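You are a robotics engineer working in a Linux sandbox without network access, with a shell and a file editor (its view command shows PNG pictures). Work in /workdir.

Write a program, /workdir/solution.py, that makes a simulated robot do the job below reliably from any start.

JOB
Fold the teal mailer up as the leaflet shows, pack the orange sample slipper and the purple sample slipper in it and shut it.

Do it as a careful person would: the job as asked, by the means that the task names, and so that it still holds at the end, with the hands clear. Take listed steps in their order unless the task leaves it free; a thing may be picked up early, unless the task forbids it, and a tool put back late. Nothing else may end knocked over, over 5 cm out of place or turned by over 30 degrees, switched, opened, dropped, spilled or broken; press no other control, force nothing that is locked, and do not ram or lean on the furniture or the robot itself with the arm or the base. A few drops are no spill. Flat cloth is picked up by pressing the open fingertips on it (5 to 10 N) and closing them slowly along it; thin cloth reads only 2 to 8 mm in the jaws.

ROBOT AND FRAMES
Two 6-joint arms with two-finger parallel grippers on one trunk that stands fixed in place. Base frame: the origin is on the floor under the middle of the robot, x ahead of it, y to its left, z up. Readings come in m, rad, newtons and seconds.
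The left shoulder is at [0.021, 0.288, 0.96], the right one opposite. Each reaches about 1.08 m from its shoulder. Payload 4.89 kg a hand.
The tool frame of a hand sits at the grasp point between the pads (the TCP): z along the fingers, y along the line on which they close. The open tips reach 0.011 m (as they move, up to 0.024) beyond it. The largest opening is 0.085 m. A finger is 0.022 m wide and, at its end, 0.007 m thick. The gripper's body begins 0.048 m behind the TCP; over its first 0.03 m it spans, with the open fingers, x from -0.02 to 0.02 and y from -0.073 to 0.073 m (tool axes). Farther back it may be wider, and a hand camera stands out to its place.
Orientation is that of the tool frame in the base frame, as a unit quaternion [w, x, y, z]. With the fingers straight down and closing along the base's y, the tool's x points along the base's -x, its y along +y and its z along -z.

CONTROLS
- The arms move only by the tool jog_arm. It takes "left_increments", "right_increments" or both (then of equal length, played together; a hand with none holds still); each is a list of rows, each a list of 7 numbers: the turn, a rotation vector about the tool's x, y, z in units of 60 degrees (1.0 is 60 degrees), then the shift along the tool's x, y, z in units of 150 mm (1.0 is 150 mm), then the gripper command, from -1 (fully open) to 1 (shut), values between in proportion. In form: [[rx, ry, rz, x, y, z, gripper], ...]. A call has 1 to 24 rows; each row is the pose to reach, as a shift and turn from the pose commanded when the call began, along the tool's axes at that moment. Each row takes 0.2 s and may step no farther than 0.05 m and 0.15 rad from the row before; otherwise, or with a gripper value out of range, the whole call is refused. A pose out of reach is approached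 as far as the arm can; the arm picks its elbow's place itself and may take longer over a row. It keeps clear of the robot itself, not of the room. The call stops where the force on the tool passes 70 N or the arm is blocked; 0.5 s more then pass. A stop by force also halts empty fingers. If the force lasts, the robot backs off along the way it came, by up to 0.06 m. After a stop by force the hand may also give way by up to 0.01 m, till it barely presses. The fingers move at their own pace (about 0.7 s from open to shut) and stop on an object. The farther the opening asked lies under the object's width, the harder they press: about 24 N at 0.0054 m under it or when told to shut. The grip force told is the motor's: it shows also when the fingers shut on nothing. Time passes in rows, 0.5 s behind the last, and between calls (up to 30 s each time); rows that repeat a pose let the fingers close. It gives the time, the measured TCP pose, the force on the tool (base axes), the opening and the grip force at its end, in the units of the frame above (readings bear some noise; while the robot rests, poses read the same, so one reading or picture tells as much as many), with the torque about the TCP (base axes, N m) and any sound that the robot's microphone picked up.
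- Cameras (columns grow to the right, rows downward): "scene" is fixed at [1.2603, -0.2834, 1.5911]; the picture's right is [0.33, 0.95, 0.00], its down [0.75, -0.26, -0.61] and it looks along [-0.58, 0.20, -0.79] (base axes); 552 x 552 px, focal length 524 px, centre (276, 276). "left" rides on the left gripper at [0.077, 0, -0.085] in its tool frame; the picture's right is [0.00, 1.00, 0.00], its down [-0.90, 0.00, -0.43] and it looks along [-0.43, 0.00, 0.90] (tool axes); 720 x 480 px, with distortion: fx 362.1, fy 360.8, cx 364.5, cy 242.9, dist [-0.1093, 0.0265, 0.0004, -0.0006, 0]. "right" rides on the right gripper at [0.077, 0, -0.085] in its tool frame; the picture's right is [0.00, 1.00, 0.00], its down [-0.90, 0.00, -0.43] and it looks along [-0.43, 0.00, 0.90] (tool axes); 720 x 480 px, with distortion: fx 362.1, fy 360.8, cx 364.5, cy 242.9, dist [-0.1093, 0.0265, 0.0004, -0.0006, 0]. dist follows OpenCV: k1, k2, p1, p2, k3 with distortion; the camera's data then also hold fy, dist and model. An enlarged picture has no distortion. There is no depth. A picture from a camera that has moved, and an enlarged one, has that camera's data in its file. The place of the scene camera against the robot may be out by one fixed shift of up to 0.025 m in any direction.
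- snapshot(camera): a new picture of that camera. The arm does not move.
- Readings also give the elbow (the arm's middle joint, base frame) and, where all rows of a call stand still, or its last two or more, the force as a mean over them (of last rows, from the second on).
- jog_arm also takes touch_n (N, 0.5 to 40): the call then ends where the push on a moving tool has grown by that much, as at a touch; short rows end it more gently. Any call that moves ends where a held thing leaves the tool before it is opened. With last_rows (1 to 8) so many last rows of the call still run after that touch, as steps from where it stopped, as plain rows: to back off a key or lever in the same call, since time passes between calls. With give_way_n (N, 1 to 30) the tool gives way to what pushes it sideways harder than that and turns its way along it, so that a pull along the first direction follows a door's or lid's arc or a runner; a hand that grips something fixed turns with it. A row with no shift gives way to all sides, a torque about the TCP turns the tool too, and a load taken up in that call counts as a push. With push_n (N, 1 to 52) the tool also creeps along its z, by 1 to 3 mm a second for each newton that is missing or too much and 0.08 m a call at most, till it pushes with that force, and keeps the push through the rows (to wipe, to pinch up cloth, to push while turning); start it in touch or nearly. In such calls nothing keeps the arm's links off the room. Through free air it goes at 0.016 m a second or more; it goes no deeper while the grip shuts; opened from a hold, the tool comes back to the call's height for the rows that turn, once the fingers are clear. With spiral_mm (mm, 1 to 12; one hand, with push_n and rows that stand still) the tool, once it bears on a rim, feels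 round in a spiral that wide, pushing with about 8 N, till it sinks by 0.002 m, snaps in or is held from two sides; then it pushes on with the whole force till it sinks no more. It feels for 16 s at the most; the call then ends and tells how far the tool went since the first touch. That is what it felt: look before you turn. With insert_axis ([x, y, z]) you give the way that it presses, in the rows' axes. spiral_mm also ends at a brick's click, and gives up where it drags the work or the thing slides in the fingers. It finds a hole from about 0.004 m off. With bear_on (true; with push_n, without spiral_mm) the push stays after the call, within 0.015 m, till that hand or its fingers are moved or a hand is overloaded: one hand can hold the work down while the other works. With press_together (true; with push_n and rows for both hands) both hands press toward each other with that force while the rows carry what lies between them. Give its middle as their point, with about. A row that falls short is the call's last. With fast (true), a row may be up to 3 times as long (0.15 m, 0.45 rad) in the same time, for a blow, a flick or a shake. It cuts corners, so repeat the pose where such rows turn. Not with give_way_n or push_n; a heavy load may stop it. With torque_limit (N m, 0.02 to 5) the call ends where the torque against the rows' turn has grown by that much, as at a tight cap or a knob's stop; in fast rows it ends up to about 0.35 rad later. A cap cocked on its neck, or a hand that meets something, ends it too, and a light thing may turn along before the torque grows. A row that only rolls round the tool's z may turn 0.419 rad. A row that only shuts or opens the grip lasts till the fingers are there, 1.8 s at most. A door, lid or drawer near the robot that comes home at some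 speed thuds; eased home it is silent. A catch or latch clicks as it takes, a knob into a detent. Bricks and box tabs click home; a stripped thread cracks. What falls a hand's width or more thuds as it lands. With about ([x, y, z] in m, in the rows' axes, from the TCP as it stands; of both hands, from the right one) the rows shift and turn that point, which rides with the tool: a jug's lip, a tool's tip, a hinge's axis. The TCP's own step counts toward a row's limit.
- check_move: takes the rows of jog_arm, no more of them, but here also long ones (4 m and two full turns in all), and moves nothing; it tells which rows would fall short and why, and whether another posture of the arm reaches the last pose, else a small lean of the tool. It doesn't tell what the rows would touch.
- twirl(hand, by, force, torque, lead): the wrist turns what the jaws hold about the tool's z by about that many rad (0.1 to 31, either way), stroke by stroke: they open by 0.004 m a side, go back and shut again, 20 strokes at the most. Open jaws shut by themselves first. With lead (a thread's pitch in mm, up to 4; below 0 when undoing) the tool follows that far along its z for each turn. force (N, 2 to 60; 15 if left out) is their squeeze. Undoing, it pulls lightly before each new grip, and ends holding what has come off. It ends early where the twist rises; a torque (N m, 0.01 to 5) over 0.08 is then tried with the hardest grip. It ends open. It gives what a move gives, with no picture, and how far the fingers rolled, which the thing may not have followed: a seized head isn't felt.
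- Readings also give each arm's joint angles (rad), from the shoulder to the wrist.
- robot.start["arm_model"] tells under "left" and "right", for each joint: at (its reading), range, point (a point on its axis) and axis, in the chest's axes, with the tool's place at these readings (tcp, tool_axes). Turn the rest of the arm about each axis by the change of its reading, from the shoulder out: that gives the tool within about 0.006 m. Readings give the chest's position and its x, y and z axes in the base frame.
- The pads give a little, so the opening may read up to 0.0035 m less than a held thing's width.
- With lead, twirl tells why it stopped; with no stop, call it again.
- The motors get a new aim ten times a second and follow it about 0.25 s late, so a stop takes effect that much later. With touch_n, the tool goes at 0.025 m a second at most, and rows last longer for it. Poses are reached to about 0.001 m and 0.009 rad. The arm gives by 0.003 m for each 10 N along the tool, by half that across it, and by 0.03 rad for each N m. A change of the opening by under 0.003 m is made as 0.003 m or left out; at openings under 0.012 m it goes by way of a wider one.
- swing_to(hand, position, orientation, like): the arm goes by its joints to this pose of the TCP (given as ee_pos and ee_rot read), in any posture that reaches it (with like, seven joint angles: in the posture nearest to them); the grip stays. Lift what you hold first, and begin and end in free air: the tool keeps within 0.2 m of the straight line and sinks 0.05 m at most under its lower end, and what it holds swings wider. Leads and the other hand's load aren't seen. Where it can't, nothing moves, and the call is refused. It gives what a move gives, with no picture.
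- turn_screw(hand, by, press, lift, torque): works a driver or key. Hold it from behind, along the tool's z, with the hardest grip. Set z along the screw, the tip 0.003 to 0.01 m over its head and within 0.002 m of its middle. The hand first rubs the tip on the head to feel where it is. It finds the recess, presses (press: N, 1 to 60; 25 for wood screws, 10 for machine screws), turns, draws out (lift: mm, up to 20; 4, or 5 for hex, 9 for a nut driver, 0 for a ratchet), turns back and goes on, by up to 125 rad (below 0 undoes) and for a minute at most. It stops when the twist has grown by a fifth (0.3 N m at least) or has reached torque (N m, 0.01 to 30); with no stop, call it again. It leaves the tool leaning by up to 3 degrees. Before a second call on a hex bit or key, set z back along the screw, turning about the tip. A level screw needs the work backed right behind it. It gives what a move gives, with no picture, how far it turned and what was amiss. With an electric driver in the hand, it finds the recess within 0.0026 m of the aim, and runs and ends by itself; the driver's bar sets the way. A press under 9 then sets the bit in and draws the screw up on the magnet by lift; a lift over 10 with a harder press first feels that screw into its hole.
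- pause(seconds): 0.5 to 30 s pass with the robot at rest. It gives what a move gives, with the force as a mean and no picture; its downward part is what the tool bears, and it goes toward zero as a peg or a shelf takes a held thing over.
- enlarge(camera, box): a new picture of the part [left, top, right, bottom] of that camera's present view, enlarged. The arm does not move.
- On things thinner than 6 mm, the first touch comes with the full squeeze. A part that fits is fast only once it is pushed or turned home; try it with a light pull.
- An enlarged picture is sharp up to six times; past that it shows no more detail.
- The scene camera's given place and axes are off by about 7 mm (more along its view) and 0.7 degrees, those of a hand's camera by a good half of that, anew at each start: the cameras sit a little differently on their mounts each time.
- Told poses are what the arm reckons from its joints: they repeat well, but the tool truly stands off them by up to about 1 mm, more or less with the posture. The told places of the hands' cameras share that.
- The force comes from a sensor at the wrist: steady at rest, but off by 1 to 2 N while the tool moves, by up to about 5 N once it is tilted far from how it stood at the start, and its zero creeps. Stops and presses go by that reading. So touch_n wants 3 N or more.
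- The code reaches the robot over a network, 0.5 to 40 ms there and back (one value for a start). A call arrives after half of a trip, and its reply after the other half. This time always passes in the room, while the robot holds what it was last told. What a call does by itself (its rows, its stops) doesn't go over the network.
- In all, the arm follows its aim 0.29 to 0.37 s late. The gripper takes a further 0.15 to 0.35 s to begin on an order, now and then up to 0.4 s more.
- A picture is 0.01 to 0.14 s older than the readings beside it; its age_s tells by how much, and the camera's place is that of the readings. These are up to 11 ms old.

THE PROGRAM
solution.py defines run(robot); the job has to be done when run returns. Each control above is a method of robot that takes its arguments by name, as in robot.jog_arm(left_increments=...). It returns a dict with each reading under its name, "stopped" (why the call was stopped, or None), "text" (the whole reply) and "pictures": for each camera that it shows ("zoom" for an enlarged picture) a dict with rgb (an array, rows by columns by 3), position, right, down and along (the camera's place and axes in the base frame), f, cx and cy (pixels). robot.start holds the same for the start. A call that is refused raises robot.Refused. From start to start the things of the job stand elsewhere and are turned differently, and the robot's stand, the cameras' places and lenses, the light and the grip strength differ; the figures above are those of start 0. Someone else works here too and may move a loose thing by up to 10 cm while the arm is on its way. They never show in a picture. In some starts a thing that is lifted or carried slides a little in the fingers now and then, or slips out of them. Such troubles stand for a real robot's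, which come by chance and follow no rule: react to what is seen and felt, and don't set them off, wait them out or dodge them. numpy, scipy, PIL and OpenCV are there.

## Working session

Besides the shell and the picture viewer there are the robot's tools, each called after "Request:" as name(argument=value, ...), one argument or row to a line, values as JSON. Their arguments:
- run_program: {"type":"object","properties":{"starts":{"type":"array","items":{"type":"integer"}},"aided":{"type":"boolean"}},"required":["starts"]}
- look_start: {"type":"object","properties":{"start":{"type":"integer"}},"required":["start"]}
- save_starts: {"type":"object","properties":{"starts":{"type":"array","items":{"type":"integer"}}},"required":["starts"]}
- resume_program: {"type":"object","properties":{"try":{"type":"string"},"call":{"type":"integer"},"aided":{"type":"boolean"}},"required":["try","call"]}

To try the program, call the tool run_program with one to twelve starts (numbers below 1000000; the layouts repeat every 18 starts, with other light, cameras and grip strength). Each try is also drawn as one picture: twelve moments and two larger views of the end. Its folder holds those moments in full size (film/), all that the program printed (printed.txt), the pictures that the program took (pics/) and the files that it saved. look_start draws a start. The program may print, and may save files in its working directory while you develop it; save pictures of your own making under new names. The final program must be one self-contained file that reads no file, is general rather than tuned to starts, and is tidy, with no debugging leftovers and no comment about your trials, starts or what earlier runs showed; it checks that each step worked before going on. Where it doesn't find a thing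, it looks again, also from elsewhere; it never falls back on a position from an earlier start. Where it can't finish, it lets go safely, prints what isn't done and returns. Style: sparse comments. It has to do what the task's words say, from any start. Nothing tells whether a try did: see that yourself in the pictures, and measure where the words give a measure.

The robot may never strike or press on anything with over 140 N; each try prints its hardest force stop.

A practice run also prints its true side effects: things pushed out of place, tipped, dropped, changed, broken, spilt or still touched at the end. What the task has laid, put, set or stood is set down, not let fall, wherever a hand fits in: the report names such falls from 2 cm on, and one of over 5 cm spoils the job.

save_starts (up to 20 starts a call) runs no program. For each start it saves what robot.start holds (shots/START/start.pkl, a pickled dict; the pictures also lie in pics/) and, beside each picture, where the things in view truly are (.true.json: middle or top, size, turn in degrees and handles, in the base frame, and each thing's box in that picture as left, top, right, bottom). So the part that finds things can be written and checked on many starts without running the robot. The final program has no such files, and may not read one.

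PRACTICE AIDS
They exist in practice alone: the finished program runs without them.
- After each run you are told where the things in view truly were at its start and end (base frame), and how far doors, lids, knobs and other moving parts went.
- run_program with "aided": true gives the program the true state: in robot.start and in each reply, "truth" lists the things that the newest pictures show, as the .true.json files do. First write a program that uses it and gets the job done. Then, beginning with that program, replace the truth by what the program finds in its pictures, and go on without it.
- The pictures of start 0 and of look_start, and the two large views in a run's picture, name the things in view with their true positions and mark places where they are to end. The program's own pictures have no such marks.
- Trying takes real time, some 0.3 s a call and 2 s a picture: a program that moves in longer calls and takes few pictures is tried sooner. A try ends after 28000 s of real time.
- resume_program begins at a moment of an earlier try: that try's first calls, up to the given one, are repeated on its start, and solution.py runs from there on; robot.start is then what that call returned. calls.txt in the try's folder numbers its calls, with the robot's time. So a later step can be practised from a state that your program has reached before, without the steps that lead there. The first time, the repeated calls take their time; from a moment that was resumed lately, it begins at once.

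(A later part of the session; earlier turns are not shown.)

```bash
cd /workdir && ls && ls dev | head -100 && wc -l src/*.py
```

```text
data
dev
pics
runs
shots
solution.py
src
start0
__pycache__
a.py
aided.py
back.json
build.py
corners.pkl
d.sh
data.py
devtools.py
drops.py
dry.py
dry2.py
ed.py
ends.py
grips.py
hands.py
l.sh
lay.py
lib0.py
mc.sh
mont.py
mz.py
old_e_steps.py
p.sh
p1.py
packstate.pkl
r.sh
rec.py
redrop.json
resume.py
s_back.py
s_drag.py
s_drop.py
s_grip.py
s_pack.py
s_probe.py
s_redrop.py
sides.py
solution_058.py
solution_066.py
src_051
src_054
src_057
src_058
src_066
src_068
src_070
st.py
stance.py
steps.py
t1.py
t10.py
t11.py
t12.py
t13.py
t14.py
t14.sh
t15.py
t16.py
t17.py
t18.py
t2.py
t3.py
t4.py
t5.py
t6.py
t7.py
t8.py
t9.py
top.py
v1.py
v2.py
v3.py
vis0.py
   294 src/a_geometry.py
   244 src/b_motion.py
   202 src/c_paths.py
   151 src/d_views.py
   284 src/e_fit.py
   189 src/f_sight.py
   294 src/g_steps.py
   130 src/h_plan.py
   215 src/i_pack.py
   147 src/j_job.py
  2150 total
```

```bash
cd /workdir && cat src/f_sight.py && cat dev/t18.py && cat dev/mc.sh
```

```text
from e_fit import *


LOOKOUTS = ((400, 230), (560, 300), (330, 170))
PAD_GIVE = 0.5


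class Sight(Motion):
    """Keeps the world up to date from pictures."""

    def __init__(self, robot):
        super().__init__(robot)
        self.cameras = {name: Camera(picture, *((3, 0.3) if name in HANDS else (12, 0.6)))
                        for name, picture in robot.start["pictures"].items()}
        self.scene = self.calibration = self.last_seen = None

    def eye_at(self, place, camera, lean):
        """The open hand with its camera at this place, leaning to the camera's side."""
        p = pose([0, 0, 0], camera, lean, camera, 85)
        return moved(p, place - tool_axes(p) @ [77, 0, -85 - finger_length(85)])

    def vantage(self, h):
        """Where a hand rests while it is not needed: out of the way and with the mailer in view."""
        target = apply(self.world.box, [0, 20, 60])
        away = bearing(self.arms[h].base - target)
        poses = np.array([
            self.eye_at(target + far * (heading(a) * cos(rise) + UP * sin(rise)), a, 78 - rise)
            for rises in ((50, 58, 66), (74, 82)) for far in (470, 420) for rise in rises
            for a in away + SIGN[h] * np.array([15, 0, 30, -15, 45])])
        return poses[np.argmax(np.minimum(self.ease(h, poses), 20))]

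    def withdraw(self, h):
        goal = self.vantage(h)
        if length(goal[:3] - self.aim[h][:3]) > 20 or abs(wrap(goal[5] - self.aim[h][5])) > 10:
            self.give_room(h, goal)
            self.travel(h, goal)

    def give_room(self, h, path):
        """Takes the other hand, which must be idle, further off if it is in this one's way."""
        g, balls = OTHER[h], self.arms[h].solve(path)[2]
        if gap_between(self.arms[g].solve(self.aim[g])[2], balls) > 25:
            return
        poses = np.array([pose([x, -SIGN[g] * y, self.world.table + z], 180, width=85)
                          for z in (340, 460) for y in (330, 430, 540) for x in (400, 300)])
        room = np.minimum(self.ease(g, poses) * 3, [gap_between(b, balls) for b in self.arms[g].solve(poses)[2]])
        self.travel(g, poses[np.argmax(np.minimum(room, 50))])

    def highest_first(self):
        return sorted(HANDS, key=lambda h: -self.aim[h][2])

    def withdraw_both(self):
        for h in self.highest_first():
            self.withdraw(h)

    def view(self, camera, around=None):
        """A new picture; with points given, one enlarged round them."""
        if around is None:
            picture = self.call("snapshot", camera=camera)["pictures"][camera]
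        else:
            pixels, size = self.scene.project(around), np.array(self.scene.layers["teal"].shape[::-1])
            half = np.clip(np.ptp(pixels, axis=0).max() / 2 + 25, 80, size.min() / 2)
            middle = np.clip((pixels.min(0) + pixels.max(0)) / 2, half, size - half)
            box = np.r_[middle - half, middle + half].astype(int).tolist()
            picture = self.call("enlarge", camera=camera, box=box)["pictures"]["zoom"]
        balls = np.vstack([self.arms[h].solve(self.measured(h))[2][0] for h in HANDS])
        mount = frame(np.array(picture["position"]) * 1000, self.tool(camera)[:3, :3] if camera in HANDS else np.eye(3))
        return View(picture, self.cameras[camera], mount, balls)

    def masked(self, views):
        return [view.without([leaflet_face(self.world.leaflet)]) for view in views]

    def views(self, around=None):
        """A picture from each camera, as the hands stand now."""
        if around is None:
            around = apply(self.world.box, card_outline(self.world.folds))
        return self.masked([self.view(h) for h in HANDS] + [self.view("scene", around)])

    def overview(self, x, y):
        """Raises both hands well over the things on the table and takes a picture with each camera."""
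        high = self.arms["left"].base[2] + 220
        goals = {h: pose([x, -SIGN[h] * y, high], 180, 8, 180, 85) for h in self.highest_first()}
        if self.world.corner is None:
            self.play({h: [np.r_[self.aim[h][:2], high, self.aim[h][3:]], goals[h]] for h in HANDS}, rest=1)
        else:
            for h, goal in goals.items():
                self.give_room(h, goal)
                self.travel(h, goal)
        self.scene = self.view("scene")
        return [self.scene] + [self.view(h) for h in HANDS]

    def round_trip(self):
        """Pictures of the mailer from all sides, with each wrist turned a different way every time."""
        target, views = apply(self.world.box, [0, 70, 0]), []
        for h in HANDS:
            away = bearing(self.arms[h].base - target)
            for turned in (-80, 80):
                poses = np.array([self.eye_at(target + UP * 470 + heading(away) * back + heading(a) * 110, a, 0)
                                  for back in range(40, 401, 60) for a in away + turned * np.array([1, 0.7])])
                room = self.ease(h, poses)
                if room.max() > 15:
                    goal = poses[np.argmax(room > 15)]
                    self.give_room(h, goal)
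                    self.travel(h, goal)
                    views.append(self.view(h))
            self.withdraw(h)
        return self.masked(views) + self.views()

    def survey(self, lookout):
        """Finds the things, and learns from the flat blank how the cameras sit."""
        world, wide = self.world, self.overview(*lookout)
        box, match = max((find_blank(wide, level) for level in range(620, 861, 20)), key=lambda found: found[1])
        leaflet, likeness = find_leaflet(wide, box)
        if match < 0.6 or likeness < 0.25:
            raise Trouble("the mailer and the leaflet do not show")
        world.box, world.leaflet, world.corner = box, leaflet, find_table(wide, leaflet)
        fit = MailerFit(self.masked(wide) + self.round_trip(), box, world.folds)
        if not fit.refine((30, 20, 12, 8, 5, 3, 3), 1e-3, 30, self.cameras.values()).sound:
            raise Trouble("the pictures of the mailer do not agree")
        world.box, world.leaflet = fit.box, find_leaflet(wide, fit.box)[0]
        world.corner = find_table(wide, world.leaflet)
        self.find_slippers(fit.views)
        self.calibration, self.last_seen = fit, (fit.box, fit.folds)

    def feel_table(self):
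        """Touches the flat blank lightly. The table's height, found that way, completes the calibration."""
        spots = [(h, carried(self.world.box, pose([0, y, CARD + 12], camera)))
                 for y in (58, 170) for h in HANDS for camera in range(0, 360, 90)]
        h, p = max(spots, key=lambda spot: min(self.ease(*spot)[0], 100))
        self.give_room(h, p)
        self.travel(h, p)
        self.confirm()
        if not self.shift(h, -UP * 24, step=3, touch_n=5):
            raise Trouble("the table is not where it was seen")
        self.shift(h, -UP * 4, rest=1)
        fit, self.calibration = self.calibration, None
        rise = frame(UP * (self.measured(h)[2] - CARD + PAD_GIVE - self.world.table))
        fit.box, self.world.box = rise @ fit.box, rise @ self.world.box
        self.last_seen = self.world.box, fit.folds
        self.go(h, p)
        fit.refine((5, 3, 3), 1e-3, 1e-3, self.cameras.values())

    def find_slipper(self, name, views):
        """Where a slipper is: where it was if that place is hidden, and None if it is plainly gone from there."""
        world, overlap, found = self.world, 0, self.world.slippers.get(name)
        if found is not None:
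            fit = SlipperFit(views, name, apply(found, UP * 18), world)
            overlap, found = fit.settle(found) if fit.shown(found) else (0.7, found)
        lying, aloft = slipper_spots(views, name, world.table)
        for spots, method, lead in (([p for p in lying if world.support(p) > -30], SlipperFit.upright, 0),
                                    ([p for p in aloft if world.over_base(p, 200)], SlipperFit.tumbled, 0.06)):
            if overlap < 0.82 and spots:
                match = max((method(SlipperFit(views, name, spot, world)) for spot in spots), key=lambda m: m[0])
                if match[0] > max(overlap + lead, 0.65):
                    overlap, found = match
        return found if overlap > 0.52 else None

    def find_slippers(self, views):
        found = {name: self.find_slipper(name, views) for name in SLIPPERS}
        self.world.slippers = {name: T for name, T in found.items() if T is not None}
        return len(self.world.slippers) == len(SLIPPERS)

    def look(self):
        """Finds the mailer, its folds and the slippers anew, from more places if need be."""
        world, sound = self.world, True
        guesses = [(world.box, dict(world.folds)), self.last_seen]
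        for _ in range(3):
            self.withdraw_both()
            views, thorough = self.views() if sound else self.round_trip(), not sound
            fit = track_mailer(views, guesses)
            sound, shifted, guesses[0] = fit.sound, apart(fit.box, world.box), (fit.box, guesses[0][1])
            if fit.support > 0.5:
                world.move_box(fit.box)
                world.folds.update(fit.folds)
                self.last_seen = fit.box, fit.folds
                if (sound or thorough) and shifted < 70:
                    break
        else:
            raise Trouble("the mailer cannot be made out")
        if world.folds["lid"] > 45 and len(world.slippers) == len(SLIPPERS) or self.find_slippers(views):
            return
        if not any(self.find_slippers(self.masked(self.overview(*lookout))) for lookout in LOOKOUTS):
            raise Trouble("a slipper cannot be found")
        self.withdraw_both()

    def confirm(self):
        """Makes sure, from where the hands stand, that the mailer has not been moved since the last look."""
        fit = MailerFit(self.views(), self.world.box, self.world.folds).refine()
        if fit.seen.sum() > 60 and (fit.support < 0.45 or apart(fit.box, self.world.box) > 8):
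            raise Trouble("the mailer has been moved")
# jittered dry runs of the whole job: t18.py SEED LAYOUT
from dry2 import *
class Jit(Dry):
    def survey(s,l):
        super().survey(l); r=s.rng; W=s.world
        W.corner=W.corner@placed(*r.normal(0,6,2),0,r.normal(0,1)); W.leaflet=W.leaflet@placed(*r.normal(0,5,2),0,r.normal(0,1))
        s.looks=0; s.when=r.integers(0,3); s.what=r.choice(['none','box','orange','purple'])
    def look(s):
        r=s.rng; W=s.world; s.withdraw_both()
        W.move_box(W.box@placed(*r.normal(0,1.5,2),0,r.normal(0,0.6)))
        if W.folds['left inner']>80 and W.folds['right inner']>80: W.folds.update(front=89.5+r.normal(0,1.3),back=90+r.normal(0,1.3))
        if W.folds['left inner']>80 and W.folds['left wing']<40: W.folds.update({'lid':1+r.normal(0,1.5),'tuck':r.normal(0,3),'left wing':r.normal(0,3),'right wing':r.normal(1,3)})
        if s.looks==s.when and s.what!='none':
            for _ in range(200):
                d=frame(heading(r.uniform(0,360))*r.uniform(30,100)); yaw=placed(0,0,0,r.normal(0,5))
                if s.what=='box':
                    B=d@W.box@yaw; room,sup=s.lie_of([B],W.folds)
                    if room[0]>5 and sup[0]>60: W.box=B; break
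                else:
                    T=d@W.slippers[s.what]@yaw; P=apply(T,SOLE)
                    if W.support(P).min()>10 and W.room_distance(P).min()>10 and card_distance(apply(np.linalg.inv(W.box),P),panel_frames(W.folds)).min()>10 and length(T[:2,3])<max(length(W.slippers[s.what][:2,3]),1000): W.slippers[s.what]=T; break
            s.moves.append(f'[{s.what}{d[:2,3].round()}]')
        s.looks+=1; s.withdraw_both()
    def move_slipper(s,name,*a):
        super().move_slipper(name,*a); k=0.3 if s.world.packed(name) else 1
        s.world.slippers[name]=s.world.slippers[name]@placed(*s.rng.normal(0,5*k,2),0,s.rng.normal(0,4*k))
    def come_free(s): s.moves.append('TROUBLE')
if __name__=='__main__':
    seed,i=map(int,sys.argv[1:3]); R=FakeRobot(i); R.Refused=KeyError; b=Jit(R); b.i=i; b.calls=b.t=b.pics=0; b.notes={}; b.moves=[]; t=time.time(); b.rng=np.random.default_rng(seed*100+i)
    u=b.work()
    print('FAIL' if u else 'ok',seed,i,u[:1] or '',*b.moves,f'cpu {time.time()-t:.0f}',b.notes or '',flush=True)
#!/bin/bash
# mc.sh FROM TO: jittered dry runs of all layouts
cd /workdir/dev; export OMP_NUM_THREADS=1 OPENBLAS_NUM_THREADS=1; mkdir -p /tmp/mc
for s in $(seq $1 $2); do for i in $(seq 0 17); do echo $s $i; done; done | xargs -P2 -L1 sh -c 'timeout 900 python3 t18.py $0 $1 > /tmp/mc/$0_$1.txt 2>&1'
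```

```bash
cd /workdir && cat src/a_geometry.py src/b_motion.py
```

```text
"""Folds the teal mailer, packs both slippers in it and shuts it. Lengths are in mm, angles in degrees."""
import contextlib
import copy
import functools
import itertools
import re

import cv2
import numpy as np
from scipy.spatial.distance import cdist
from scipy.spatial.transform import Rotation

UP = np.array([0.0, 0.0, 1.0])
HANDS = ("left", "right")
OTHER = {"left": "right", "right": "left"}
SIGN = {"left": -1, "right": 1}
SLIPPERS = ("orange", "purple")


class Trouble(Exception):
    """A step did not go as it should."""


def sin(a):
    return np.sin(np.radians(a))


def cos(a):
    return np.cos(np.radians(a))


def bearing(v):
    return np.degrees(np.arctan2(v[1], v[0]))


def wrap(a, period=360):
    return (a + period / 2) % period - period / 2


def length(v):
    return np.linalg.norm(v, axis=-1)


def unit(v):
    return v / np.maximum(length(v), 1e-9)[..., None]


def heading(a):
    return np.array([cos(a), sin(a), 0.0])


def turn(axis, a):
    return Rotation.from_rotvec(np.radians(a) * np.asarray(axis, float)).as_matrix()


def frame(origin, axes=np.eye(3)):
    T = np.eye(4)
    T[:3, :3], T[:3, 3] = axes, origin
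    return T


def apply(T, points):
    return np.asarray(points, float) @ T[:3, :3].T + T[:3, 3]


def placed(x, y, z, yaw):
    return frame([x, y, z], turn(UP, yaw))


def yaw_of(T):
    return bearing(T[:, 0])


def is_level(T):
    return T[2, 2] > 0.9999


def apart(A, B):
    """How far two frames differ, with each degree of yaw counted as 2 mm."""
    return length((A - B)[:3, 3]) + 2 * abs(wrap(yaw_of(A) - yaw_of(B)))


def grid(*axes):
    return np.stack(np.meshgrid(*axes, indexing="ij"), -1)


# The mailer's own frame: x along its long side, y towards the lid, z up from the table.
CARD = 3.0
HALF_X, HALF_Y = 100.5, 67.6
WALL, EAR_X, WING_X, TUCK_Y = 64.7, 97.3, 89.5, 264.0
LID_Y = HALF_Y + WALL
SIDE, STRIP, INNER = 65.1, 6.9, 62.2


def blank():
    """Each panel of the flat blank: its parent, a point on its crease, the way it extends, its outline."""
    def band(x, y0, y1):
        return [(-x, y0), (x, y0), (x, y1), (-x, y1)]

    corner = [(61.3 + 22 * cos(a), 300 + 22 * sin(a)) for a in (0, 30, 60, 90)]
    tuck = [(83.3, TUCK_Y)] + corner
    panels = {
        "base": (None, None, None, band(HALF_X, -HALF_Y, HALF_Y)),
        "front": ("base", (0, -HALF_Y), 270, band(EAR_X, -LID_Y, -HALF_Y)),
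        "back": ("base", (0, HALF_Y), 90, band(EAR_X, HALF_Y, LID_Y)),
        "lid": ("back", (0, LID_Y), 90, band(WING_X, LID_Y, TUCK_Y)),
        "tuck": ("lid", (0, TUCK_Y), 90, tuck + [(-x, y) for x, y in tuck[::-1]]),
    }
    ear = [(EAR_X, 70.5), (157, 70.5), (160.5, 74), (160.5, 114.5), (134, 128), (EAR_X, 130.5)]
    wing = [(WING_X, 135.5), (100, 137.5), (112, 146), (122, 156), (133, 171), (144, 191), (144, 237.5),
            (WING_X, 256.5)]
    a, b, c = HALF_X + SIDE, HALF_X + SIDE + STRIP, HALF_X + SIDE + STRIP + INNER
    for sx, s in ((1, "right"), (-1, "left")):
        for name, parent, crease, outline in (
                ("front ear", "front", EAR_X, [(x, -y) for x, y in ear]),
                ("back ear", "back", EAR_X, ear),
                ("wing", "lid", WING_X, wing),
                ("wall", "base", HALF_X, [(HALF_X, -69), (a, -69), (a, 69), (HALF_X, 69)]),
                ("strip", s + " wall", a, [(a, -64.7), (b, -64.7), (b, 64.7), (a, 64.7)]),
                ("inner", s + " strip", b, [(b, -64.5), (c, -61.5), (c, 61.5), (b, 64.5)])):
            panels[f"{s} {name}"] = (parent, (sx * crease, 0), 90 - 90 * sx, [(sx * x, y) for x, y in outline])
    for name, (parent, crease, out, outline) in panels.items():
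        outline = np.array(outline, float)
        if cv2.contourArea(outline.astype(np.float32), True) < 0:
            outline = outline[::-1]
        panels[name] = (parent, crease, out, outline)
    return panels


PANELS = blank()


def panel_frames(folds):
    """Where each panel of the flat blank goes when the creases stand at these angles."""
    frames = {}
    for name, (parent, crease, out, _) in PANELS.items():
        if parent is None:
            frames[name] = np.eye(4)
            continue
        R, pivot = turn(heading(out - 90), folds.get(name, 0)), np.r_[crease, CARD / 2]
        frames[name] = frames[parent] @ frame(pivot - R @ pivot, R)
    return frames


def outside(outline, xy):
    """How far points lie outside a convex, anticlockwise outline."""
    edge = np.roll(outline, -1, 0) - outline
    normal = unit(np.c_[edge[:, 1], -edge[:, 0]])
    return (xy @ normal.T - (normal * outline).sum(1)).max(-1)


def card_distance(points, frames, skip=()):
    nearest = np.full(points.shape[:-1], np.inf)
    for name, T in frames.items():
        if name not in skip:
            p = (points - T[:3, 3]) @ T[:3, :3]
            along, across = outside(PANELS[name][3], p[..., :2]), np.abs(p[..., 2] - CARD / 2) - CARD / 2
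            nearest = np.minimum(nearest, np.hypot(np.maximum(along, 0), np.maximum(across, 0)))
    return nearest


def card_outline(folds):
    """Points along the edges of all panels."""
    edges = {name: np.linspace(outline, np.roll(outline, 1, 0), 2, endpoint=False).reshape(-1, 2)
             for name, (*_, outline) in PANELS.items()}
    return np.vstack([apply(T, np.c_[edges[name], np.zeros(len(edges[name]))])
                      for name, T in panel_frames(folds).items()])


# A hand's pose is six numbers and the opening: the fingertips' middle, the lean of the hand's
# body from upright along x and y, and the bearing of its camera side.
def pose(tip, camera, lean=0, towards=0, width=0):
    return np.r_[tip, lean * cos(towards), lean * sin(towards), camera, width]


def moved(p, shift=(0, 0, 0), width=None):
    p = np.array(p, float)
    p[..., :3] += shift
    if width is not None:
        p[..., 6] = width
    return p


def carried(T, p):
    """The same poses with the frame T applied to them."""
    p = np.array(p, float)
    p[..., :3] = apply(T, p[..., :3])
    if not is_level(T):
        return pose_from_axes(p[..., :3], T[:3, :3] @ tool_axes(p), p[..., 6])
    p[..., 3:5] = p[..., 3:5] @ T[:2, :2].T
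    p[..., 5] += yaw_of(T)
    return p


def tool_axes(p):
    p = np.asarray(p, float)
    c, s, o = cos(p[..., 5]), sin(p[..., 5]), np.zeros(p.shape[:-1])
    upright = np.stack([np.stack([c, s, o], -1), np.stack([s, -c, o], -1), np.stack([o, o, o - 1], -1)], -1)
    lean = np.radians(np.stack([-p[..., 4], p[..., 3], o], -1))
    return Rotation.from_rotvec(lean.reshape(-1, 3)).as_matrix().reshape(upright.shape) @ upright


def backed(p, distance):
    return moved(p, -distance * tool_axes(p)[..., 2])


def pose_from_axes(tip, R, width):
    up, p = -R[..., 2], np.zeros((*tip.shape[:-1], 7))
    p[..., :3], p[..., 6] = tip, width
    p[..., 3:5] = unit(up[..., :2]) * np.degrees(np.arctan2(length(up[..., :2]), up[..., 2]))[..., None]
    p[..., 5] = -bearing((tool_axes(p) * R[..., :1]).sum(-2).T)
    return p


def finger_length(width):
    """How far the fingertips reach beyond the TCP; they swing forward as they close."""
    return np.sqrt(57.5 ** 2 - (width / 2 - 5.7) ** 2) - 33


def tcp_of(p):
    R = tool_axes(p)
    return p[..., :3] - R[..., 2] * finger_length(p[..., 6])[..., None], R


def resample(path, step=8.0, degrees=4.0):
    path = np.asarray(path, float)
    out = [path[:1]]
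    for a, b in zip(path[:-1], path[1:]):
        n = int(np.ceil(max(length(b[:3] - a[:3]) / step, length(b[3:6] - a[3:6]) / degrees, 1)))
        out.append(a + (b - a) * (np.arange(1, n + 1) / n)[:, None])
    return np.concatenate(out)


def hand_spheres(width):
    """Balls that cover a hand, in its tool frame: x, y, z, radius."""
    y, z, shut = width / 2, finger_length(width), 1 - width / 85
    knuckle = np.array([0, 62 - 7 * shut, -87 + 24 * shut, 10])
    elbow = np.array([0, y + 24, z - 51, 10])
    half = [elbow, knuckle, (elbow + knuckle) / 2, (0, 40, -80, 12)]
    for x in (-1, 1):
        half += [(7 * x, y + 3, z - 4, 4.3), (6 * x, y + 3.5, z - 11, 5.3), (4 * x, y + 6, z - 21, 8),
                 (4 * x, y + 6, z - 32, 8), (11 * x, y + 7, z - 44, 9), (11 * x, (y + 20) / 2, z / 2 - 61, 9)]
    half = np.array(half, float)
    body = [(0, 0, -96, 34), (0, 0, -122, 42), (0, 0, -150, 43), (0, 0, -178, 43), (0, 0, -208, 43),
            (0, 0, -242, 46), (0, 0, -270, 46), (80, 0, -100, 25), (52, 0, -112, 14), (-43, 0, -91, 19),
            (-43, 0, -112, 19)]
    return np.concatenate([half, half * [1, -1, 1, 1], body])


class Arm:
    """Closed-form kinematics of one arm, elbow up."""

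    def __init__(self, model, chest):
        p = np.array(model["point"]) * 1000
        across = np.array(model["axis"][1])
        self.base = chest + p[0]
        self.shoulder_side, self.elbow_side, self.wrist_side = (p[[1, 3, 5]] - p[0]) @ across
        flat = p - np.outer((p - p[0]) @ across, across)
        self.upper, self.fore = length(flat[3] - flat[1]), length(flat[4] - flat[3])
        self.link = np.array(model["axis"][5]) @ (p[6] - p[5]) * np.sign(model["axis"][0][2]) * -1
        self.hand = (np.array(model["tcp"]) * 1000 - p[5]) @ np.array(model["tool_axes"][2])
        self.load = np.zeros((0, 4))

    def solve(self, p):
        """The reach to spare, the wrist's roll and the balls that cover arm and hand at these poses."""
        p = np.atleast_2d(p)
        tcp, R = tcp_of(p)
        wrist = tcp - self.hand * R[..., 2]
        d = wrist - self.base
        a = np.arctan2(d[:, 1], d[:, 0]) - np.arcsin(np.clip(self.wrist_side / length(d[:, :2]), -1, 1))
        ahead, across = np.c_[np.cos(a), np.sin(a), 0 * a], np.c_[-np.sin(a), np.cos(a), 0 * a]
        link = unit(np.cross(R[..., 2], across))
        corner = wrist - self.link * link
        f, h = ((corner - self.base) * ahead).sum(1), corner[:, 2] - self.base[2]
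        span = np.hypot(f, h)
        rise = np.arctan2(h, f) + np.arccos(np.clip(
            (self.upper ** 2 + span ** 2 - self.fore ** 2) / (2 * self.upper * span), -1, 1))
        elbow = self.base + self.upper * (ahead * np.cos(rise)[:, None] + UP * np.sin(rise)[:, None])
        roll = np.degrees(np.arctan2((link * R[..., 1]).sum(1), -(link * R[..., 0]).sum(1)))
        shoulder, inner = across * self.shoulder_side, across * self.elbow_side
        end = corner - across * (self.wrist_side - self.elbow_side)
        links = [(self.base + shoulder * 1.1, elbow + shoulder * 1.1, 6, 62), (elbow + inner, end, 8, 52),
                 (end - shoulder * 0.1, corner, 3, 47), (corner - 15 * link, wrist, 3, 47),
                 (self.base + shoulder * 1.2, elbow + shoulder * 1.2, 2, 68)]
        balls = [np.c_[u + (v - u) * t, np.full(len(p), r)] for u, v, n, r in links for t in np.linspace(0, 1, n)]
        widths, index = np.unique(np.round(p[:, 6] / 3) * 3, return_inverse=True)
        hand = np.array([np.vstack([hand_spheres(min(w, 85)), self.load]) for w in widths])[index]
        hand[..., :3] = tcp[:, None] + hand[..., :3] @ R.transpose(0, 2, 1)
        beside = hand[..., :3] - (self.base + shoulder * 1.1)[:, None]
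        along = unit(elbow - self.base)[:, None]
        beside -= along * (beside * along).sum(-1, keepdims=True).clip(0, self.upper)
        spare = np.minimum.reduce([self.upper + self.fore - span, span - 165, length(d[:, :2]) - 228,
                                   (length(beside) - hand[..., 3]).min(1) - 104])
        return spare, roll, np.concatenate([hand, np.stack(balls, 1)], 1)
from a_geometry import *


SLIPPER_HALF = np.array([69.5, 27.5])
SOLE = np.array([(k * x, k * y * side, z) for side in (-1, 1) for k, z in ((0.96, 1), (1, 14)) for x, y in (
    (-69, 5), (-65, 14), (-55, 21), (-40, 23), (28, 27), (50, 24), (60, 19), (66, 12), (69, 3))])
STRAP = np.array([(x, half * cos(a), 14 + rise * sin(a)) for x, half, rise in ((-8, 24, 0), (8, 26, 27), (54, 22, 10))
                  for a in range(0, 181, 20)])
LEAFLET_WIDTH, LEAFLET_HEIGHT, LEAFLET_SLOPE = 420.0, 265.0, 62.0
TABLE_WIDTH = 770.0


def slipper_gap(T, points):
    p = np.abs((points - T[:3, 3]) @ T[:3, :3] - [0, 0, 21]) - [*SLIPPER_HALF - 12, 9]
    return length(p.clip(0)) - 12


def gap_between(balls, others):
    balls, others = balls.reshape(-1, 4), others.reshape(-1, 4)
    return (cdist(balls[:, :3], others[:, :3]) - others[:, 3] - balls[:, 3:]).min()


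class World:
    """What is known of the table and the things on it. The leaflet's frame lies under its front edge."""

    def __init__(self):
        self.box, self.folds = np.eye(4), dict.fromkeys(PANELS, 0.0)
        self.leaflet, self.corner, self.slippers = None, None, {}

    @property
    def table(self):
        return self.box[2, 3]

    def over_base(self, point, margin=0):
        return bool(outside(PANELS["base"][3], apply(np.linalg.inv(self.box), point)[:2]) < margin)

    def at_mailer(self, T):
        """Whether a slipper in this place lies in the mailer or leans on it."""
        return self.over_base(T[:3, 3], 10 if is_level(T) else 80)

    def in_box(self, name):
        return apply(np.linalg.inv(self.box) @ self.slippers[name], np.vstack([SOLE, STRAP]))

    def packed(self, name):
        return (np.abs(self.in_box(name)) < [HALF_X + 3, HALF_Y + 12, WALL + 10]).all()

    def clear_of_lid(self, name):
        points = self.in_box(name)
        return np.abs(points[:, 0]).max() < WING_X + 4 and points[:, 1].min() > 4 - HALF_Y and points[:, 2].max() < WALL

    def move_box(self, box):
        for name in filter(self.packed, self.slippers):
            self.slippers[name] = box @ np.linalg.inv(self.box) @ self.slippers[name]
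        self.box = box

    def room_distance(self, points):
        p = apply(np.linalg.inv(self.leaflet), points)
        face = p[..., 2] * cos(LEAFLET_SLOPE) - p[..., 1] * sin(LEAFLET_SLOPE)
        leaflet = np.hypot(np.maximum(np.maximum(face, p[..., 2] - LEAFLET_HEIGHT), -p[..., 1]).clip(0),
                           (np.abs(p[..., 0]) - LEAFLET_WIDTH / 2).clip(0))
        wall = TABLE_WIDTH + 20 - apply(np.linalg.inv(self.corner), points)[..., 1]
        beam = np.hypot((points[..., 0] - 180).clip(0), (points[..., 2] - 810).clip(0))
        post = length(points[..., :2] - [20, 0]) - 35
        return np.minimum.reduce([leaflet, wall, beam, post])

    def slipper_distance(self, points, skip=()):
        return np.minimum.reduce([np.full(points.shape[:-1], 1e3)] + [
            slipper_gap(T, points) for name, T in self.slippers.items() if name not in skip])

    def things_distance(self, points, folds=None, skip=()):
        nearest = np.minimum(points[..., 2] - self.table, self.slipper_distance(points, skip))
        local = apply(np.linalg.inv(self.box), points)
        near = length(local - [0, 40, 0]) < 400
        if "box" not in skip:
            card = card_distance(local[near], panel_frames(folds or self.folds), skip)
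            nearest[near] = np.minimum(nearest[near], card)
        return nearest

    def support(self, points):
        """How far points lie inside the table's free edges."""
        return apply(np.linalg.inv(self.corner), points)[..., :2].min(-1)


class Motion:
    """Moves the hands. Poses are given in the base frame."""

    def __init__(self, robot):
        self.robot, self.reading, self.world = robot, robot.start, World()
        chest = np.array(robot.start["chest position"]) * 1000
        self.arms = {h: Arm(robot.start["arm_model"][h], chest) for h in HANDS}
        self.aim = {h: self.measured(h) for h in HANDS}
        self.random, self.clicks = np.random.default_rng(0), 0

    def call(self, name, **arguments):
        reply = getattr(self.robot, name)(**arguments)
        self.clicks += reply["text"].partition("heard")[2].count("click")
        if "left_ee_pos" in reply:
            self.reading = reply
        return reply

    def tool(self, h):
        w, x, y, z = self.reading[h + "_ee_rot"]
        return frame(np.array(self.reading[h + "_ee_pos"]) * 1000, Rotation.from_quat([x, y, z, w]).as_matrix())

    def width(self, h):
        return float(np.clip(self.reading[h + "_width"] * 1000, 0, 85))

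    def holding(self, h):
        return self.width(h) > self.aim[h][6] + 0.8 and self.reading[h + "_grasp_force"] > 2.5

    def measured(self, h):
        T, width = self.tool(h), self.width(h)
        return pose_from_axes(T[:3, 3] + T[:3, 2] * finger_length(width), T[:3, :3], width)

    def force(self, h):
        return np.array(self.reading.get(h + "_mean force", self.reading[h + "_ft_force"]))

    def rows(self, paths, step, degrees):
        """Cuts the hands' paths, which have as many poses each, into rows of like timing."""
        full = {}
        for h, path in paths.items():
            full[h] = np.vstack([self.aim[h], path])
            full[h][:, 5] = np.unwrap(full[h][:, 5], period=360)
        counts = 1
        for path in full.values():
            shift, turned = np.diff(tcp_of(path)[0], axis=0), np.diff(path[:, 3:6], axis=0)
            angle = length(turned[:, :2]) + np.abs(turned[:, 2])
            counts = np.maximum(counts, np.ceil(np.maximum(length(shift) / step, angle / degrees) - 1e-6))
        return {h: np.concatenate([a + (b - a) * (np.arange(1, n + 1) / n)[:, None]
                                   for a, b, n in zip(path[:-1], path[1:], counts)]) for h, path in full.items()}

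    def play(self, paths, step=40, degrees=7.5, rest=0, loose=False, **options):
        """Runs the paths and tells whether a touch ended them. With loose, what slides out of the fingers may go."""
        rows = {h: np.vstack([r] + [r[-1]] * rest) for h, r in self.rows(paths, step, degrees).items()}
        count = len(rows[next(iter(rows))])
        for first in range(0, count, 24):
            increments = {}
            for h in rows:
                part = rows[h][first:first + 24]
                (tcp, R), (tcp0, R0) = tcp_of(part), tcp_of(self.aim[h])
                increments[h + "_increments"] = np.c_[
                    Rotation.from_matrix(R0.T @ R).as_rotvec() / (np.pi / 3), (tcp - tcp0) @ R0 / 150,
                    np.clip(1 - 2 * part[:, 6] / 85, -1, 1)].tolist()
            reply = self.call("jog_arm", **increments, **options)
            self.aim.update({h: r[first:first + 24][-1] for h, r in rows.items()})
            why = reply["stopped"] or "out of reach" * ("out of reach" in reply["text"])
            if why:
                wanted = dict(self.aim)
                for h in HANDS:
                    self.adopt(h)
                if "as much as was asked" in why:
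                    return True
                if "left the tool" not in why or not (loose or any(map(self.holding, rows))):
                    raise Trouble(f"a move was stopped ({why})")
                done = first + int(re.search(r"\d+", why)[0])
                remaining = {h: rows[h][min(done, count - 1):] if h in rows else wanted[h][None] for h in HANDS}
                return self.play(remaining, step, degrees, 0, loose and count > 1, **options)
        return False

    def adopt(self, h):
        """Takes the place where the hand stands for the one that it was sent to."""
        p, width = self.measured(h), self.aim[h][6]
        self.aim[h] = moved(p, tool_axes(p)[:, 2] * (finger_length(width) - finger_length(p[6])), width)

    def go(self, h, *path, **options):
        return self.play({h: np.vstack(path)}, **options)

    def shift(self, h, by=(0, 0, 0), width=None, **options):
        return self.go(h, moved(self.aim[h], by, width), **options)

    def clearance(self, h, path, other=None, folds=None, skip=(), blunt=False):
        """For each pose: the least room left round the arm, in mm; negative if it cannot be taken."""
        spare, roll, balls = self.arms[h].solve(path)
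        centres, radii = balls[..., :3], balls[..., 3]
        theirs = self.arms[OTHER[h]].solve(self.aim[OTHER[h]] if other is None else other)[2][0]
        arms = (cdist(centres.reshape(-1, 3), theirs[:, :3]) - theirs[:, 3]).min(1).reshape(radii.shape)
        room = self.world.room_distance(centres) - radii
        things = self.world.things_distance(centres, folds, skip) - radii
        if blunt:
            things[(radii < 8.5) & (centres[..., 2] < self.world.table + 30)] += 15
        return np.minimum.reduce([room.min(1) - 10, things.min(1), (arms - radii).min(1) - 10, spare,
                                  (171 - np.abs(roll)) * 3])

    def ease(self, h, path, skip=()):
        """Like clearance, but without regard to the mailer and the other arm."""
        spare, roll, balls = self.arms[h].solve(path)
        centres = balls[..., :3]
        room = np.minimum(self.world.room_distance(centres) - 15, self.world.slipper_distance(centres, skip))
        return np.minimum.reduce([(room - balls[..., 3]).min(1), spare - 8, (166 - np.abs(roll)) * 3])

    def slack(self, h, way, margin, **options):
        """By how much a way keeps more than this margin of room round the arm. Less will do near its ends."""
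        dense = resample(np.c_[way[:, :5], np.unwrap(way[:, 5], period=360), way[:, 6]], 12, 6)
        if np.abs(self.arms[h].solve(dense)[1]).max() > 174:
            return -np.inf
        gone, room = np.r_[0, np.cumsum(length(np.diff(dense[:, :6], axis=0)))], self.clearance(h, dense, **options)
        near_ends = np.minimum(room[0] + 0.15 * gone, room[-1] + 0.15 * (gone[-1] - gone)) - 3
        return (room - np.minimum(near_ends, margin)).min()

    def route(self, h, goal, skip=(), margin=22):
        """Finds a way through free air: back out, cross over at some height, and go in."""
        start = self.aim[h]
        if self.clearance(h, goal, skip=skip)[0] < -6:
            raise Trouble(f"the {h} hand has no room at its goal")

        def legs(p, height, along_tool, out):
            way = -tool_axes(p)[:, 2] if along_tool else UP
            rise = max(self.world.table + height - p[2], 0)
            first = moved(p, way * min(rise / way[2], out))
            return [first, moved(first, UP * max(self.world.table + height - first[2], 0))]

        def candidates():
            for height in (0, 45, 100, 160, 230, 300):
                for a, b in ((0, 0), (1, 1), (0, 1), (1, 0))[:4 if height else 1]:
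                    yield legs(start, height, a, 90), legs(goal, height, b, 90), None
            for _ in range(150):
                height, a, b = self.random.uniform(20, 330), *self.random.integers(0, 2, 2)
                first, last = (legs(p, height, k, self.random.uniform(20, 150)) for p, k in ((start, a), (goal, b)))
                for leg in (first, last):
                    leg[1] = moved(leg[1], np.r_[self.random.normal(0, 50, 2), 0])
                yield first, last, np.r_[self.random.normal(0, 80, 2), self.random.uniform(0, 60)]

        best, near = (-np.inf, None), wrap(goal[5] - start[5])
        for first, last, detour in candidates():
            for turned in (near, near - 360 * np.sign(near)):
                tail = np.vstack([last[::-1], goal])
                tail[:, 5] = start[5] + turned
                middle = (first[1] + tail[0]) / 2
                if detour is not None:
                    middle = moved(middle, detour) * [1, 1, 1, 0.3, 0.3, 1, 1]
                way = resample(np.vstack([start, *first, middle, tail]), 1e9, 90)
                best = max(best, (self.slack(h, way, margin, skip=skip), way), key=lambda found: found[0])
            if best[0] >= 0:
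                break
        if best[0] < -margin / 2:
            raise Trouble(f"no free way for the {h} hand")
        way = best[1]
        return way[np.r_[True, length(np.diff(way, axis=0)) > 1e-6]]

    def travel(self, h, goal, skip=()):
        self.go(h, self.route(h, goal, skip), rest=1)
        if length(tcp_of(self.measured(h))[0] - tcp_of(self.aim[h])[0]) > 3:
            self.adopt(h)
            self.go(h, goal, step=10, rest=1)
```

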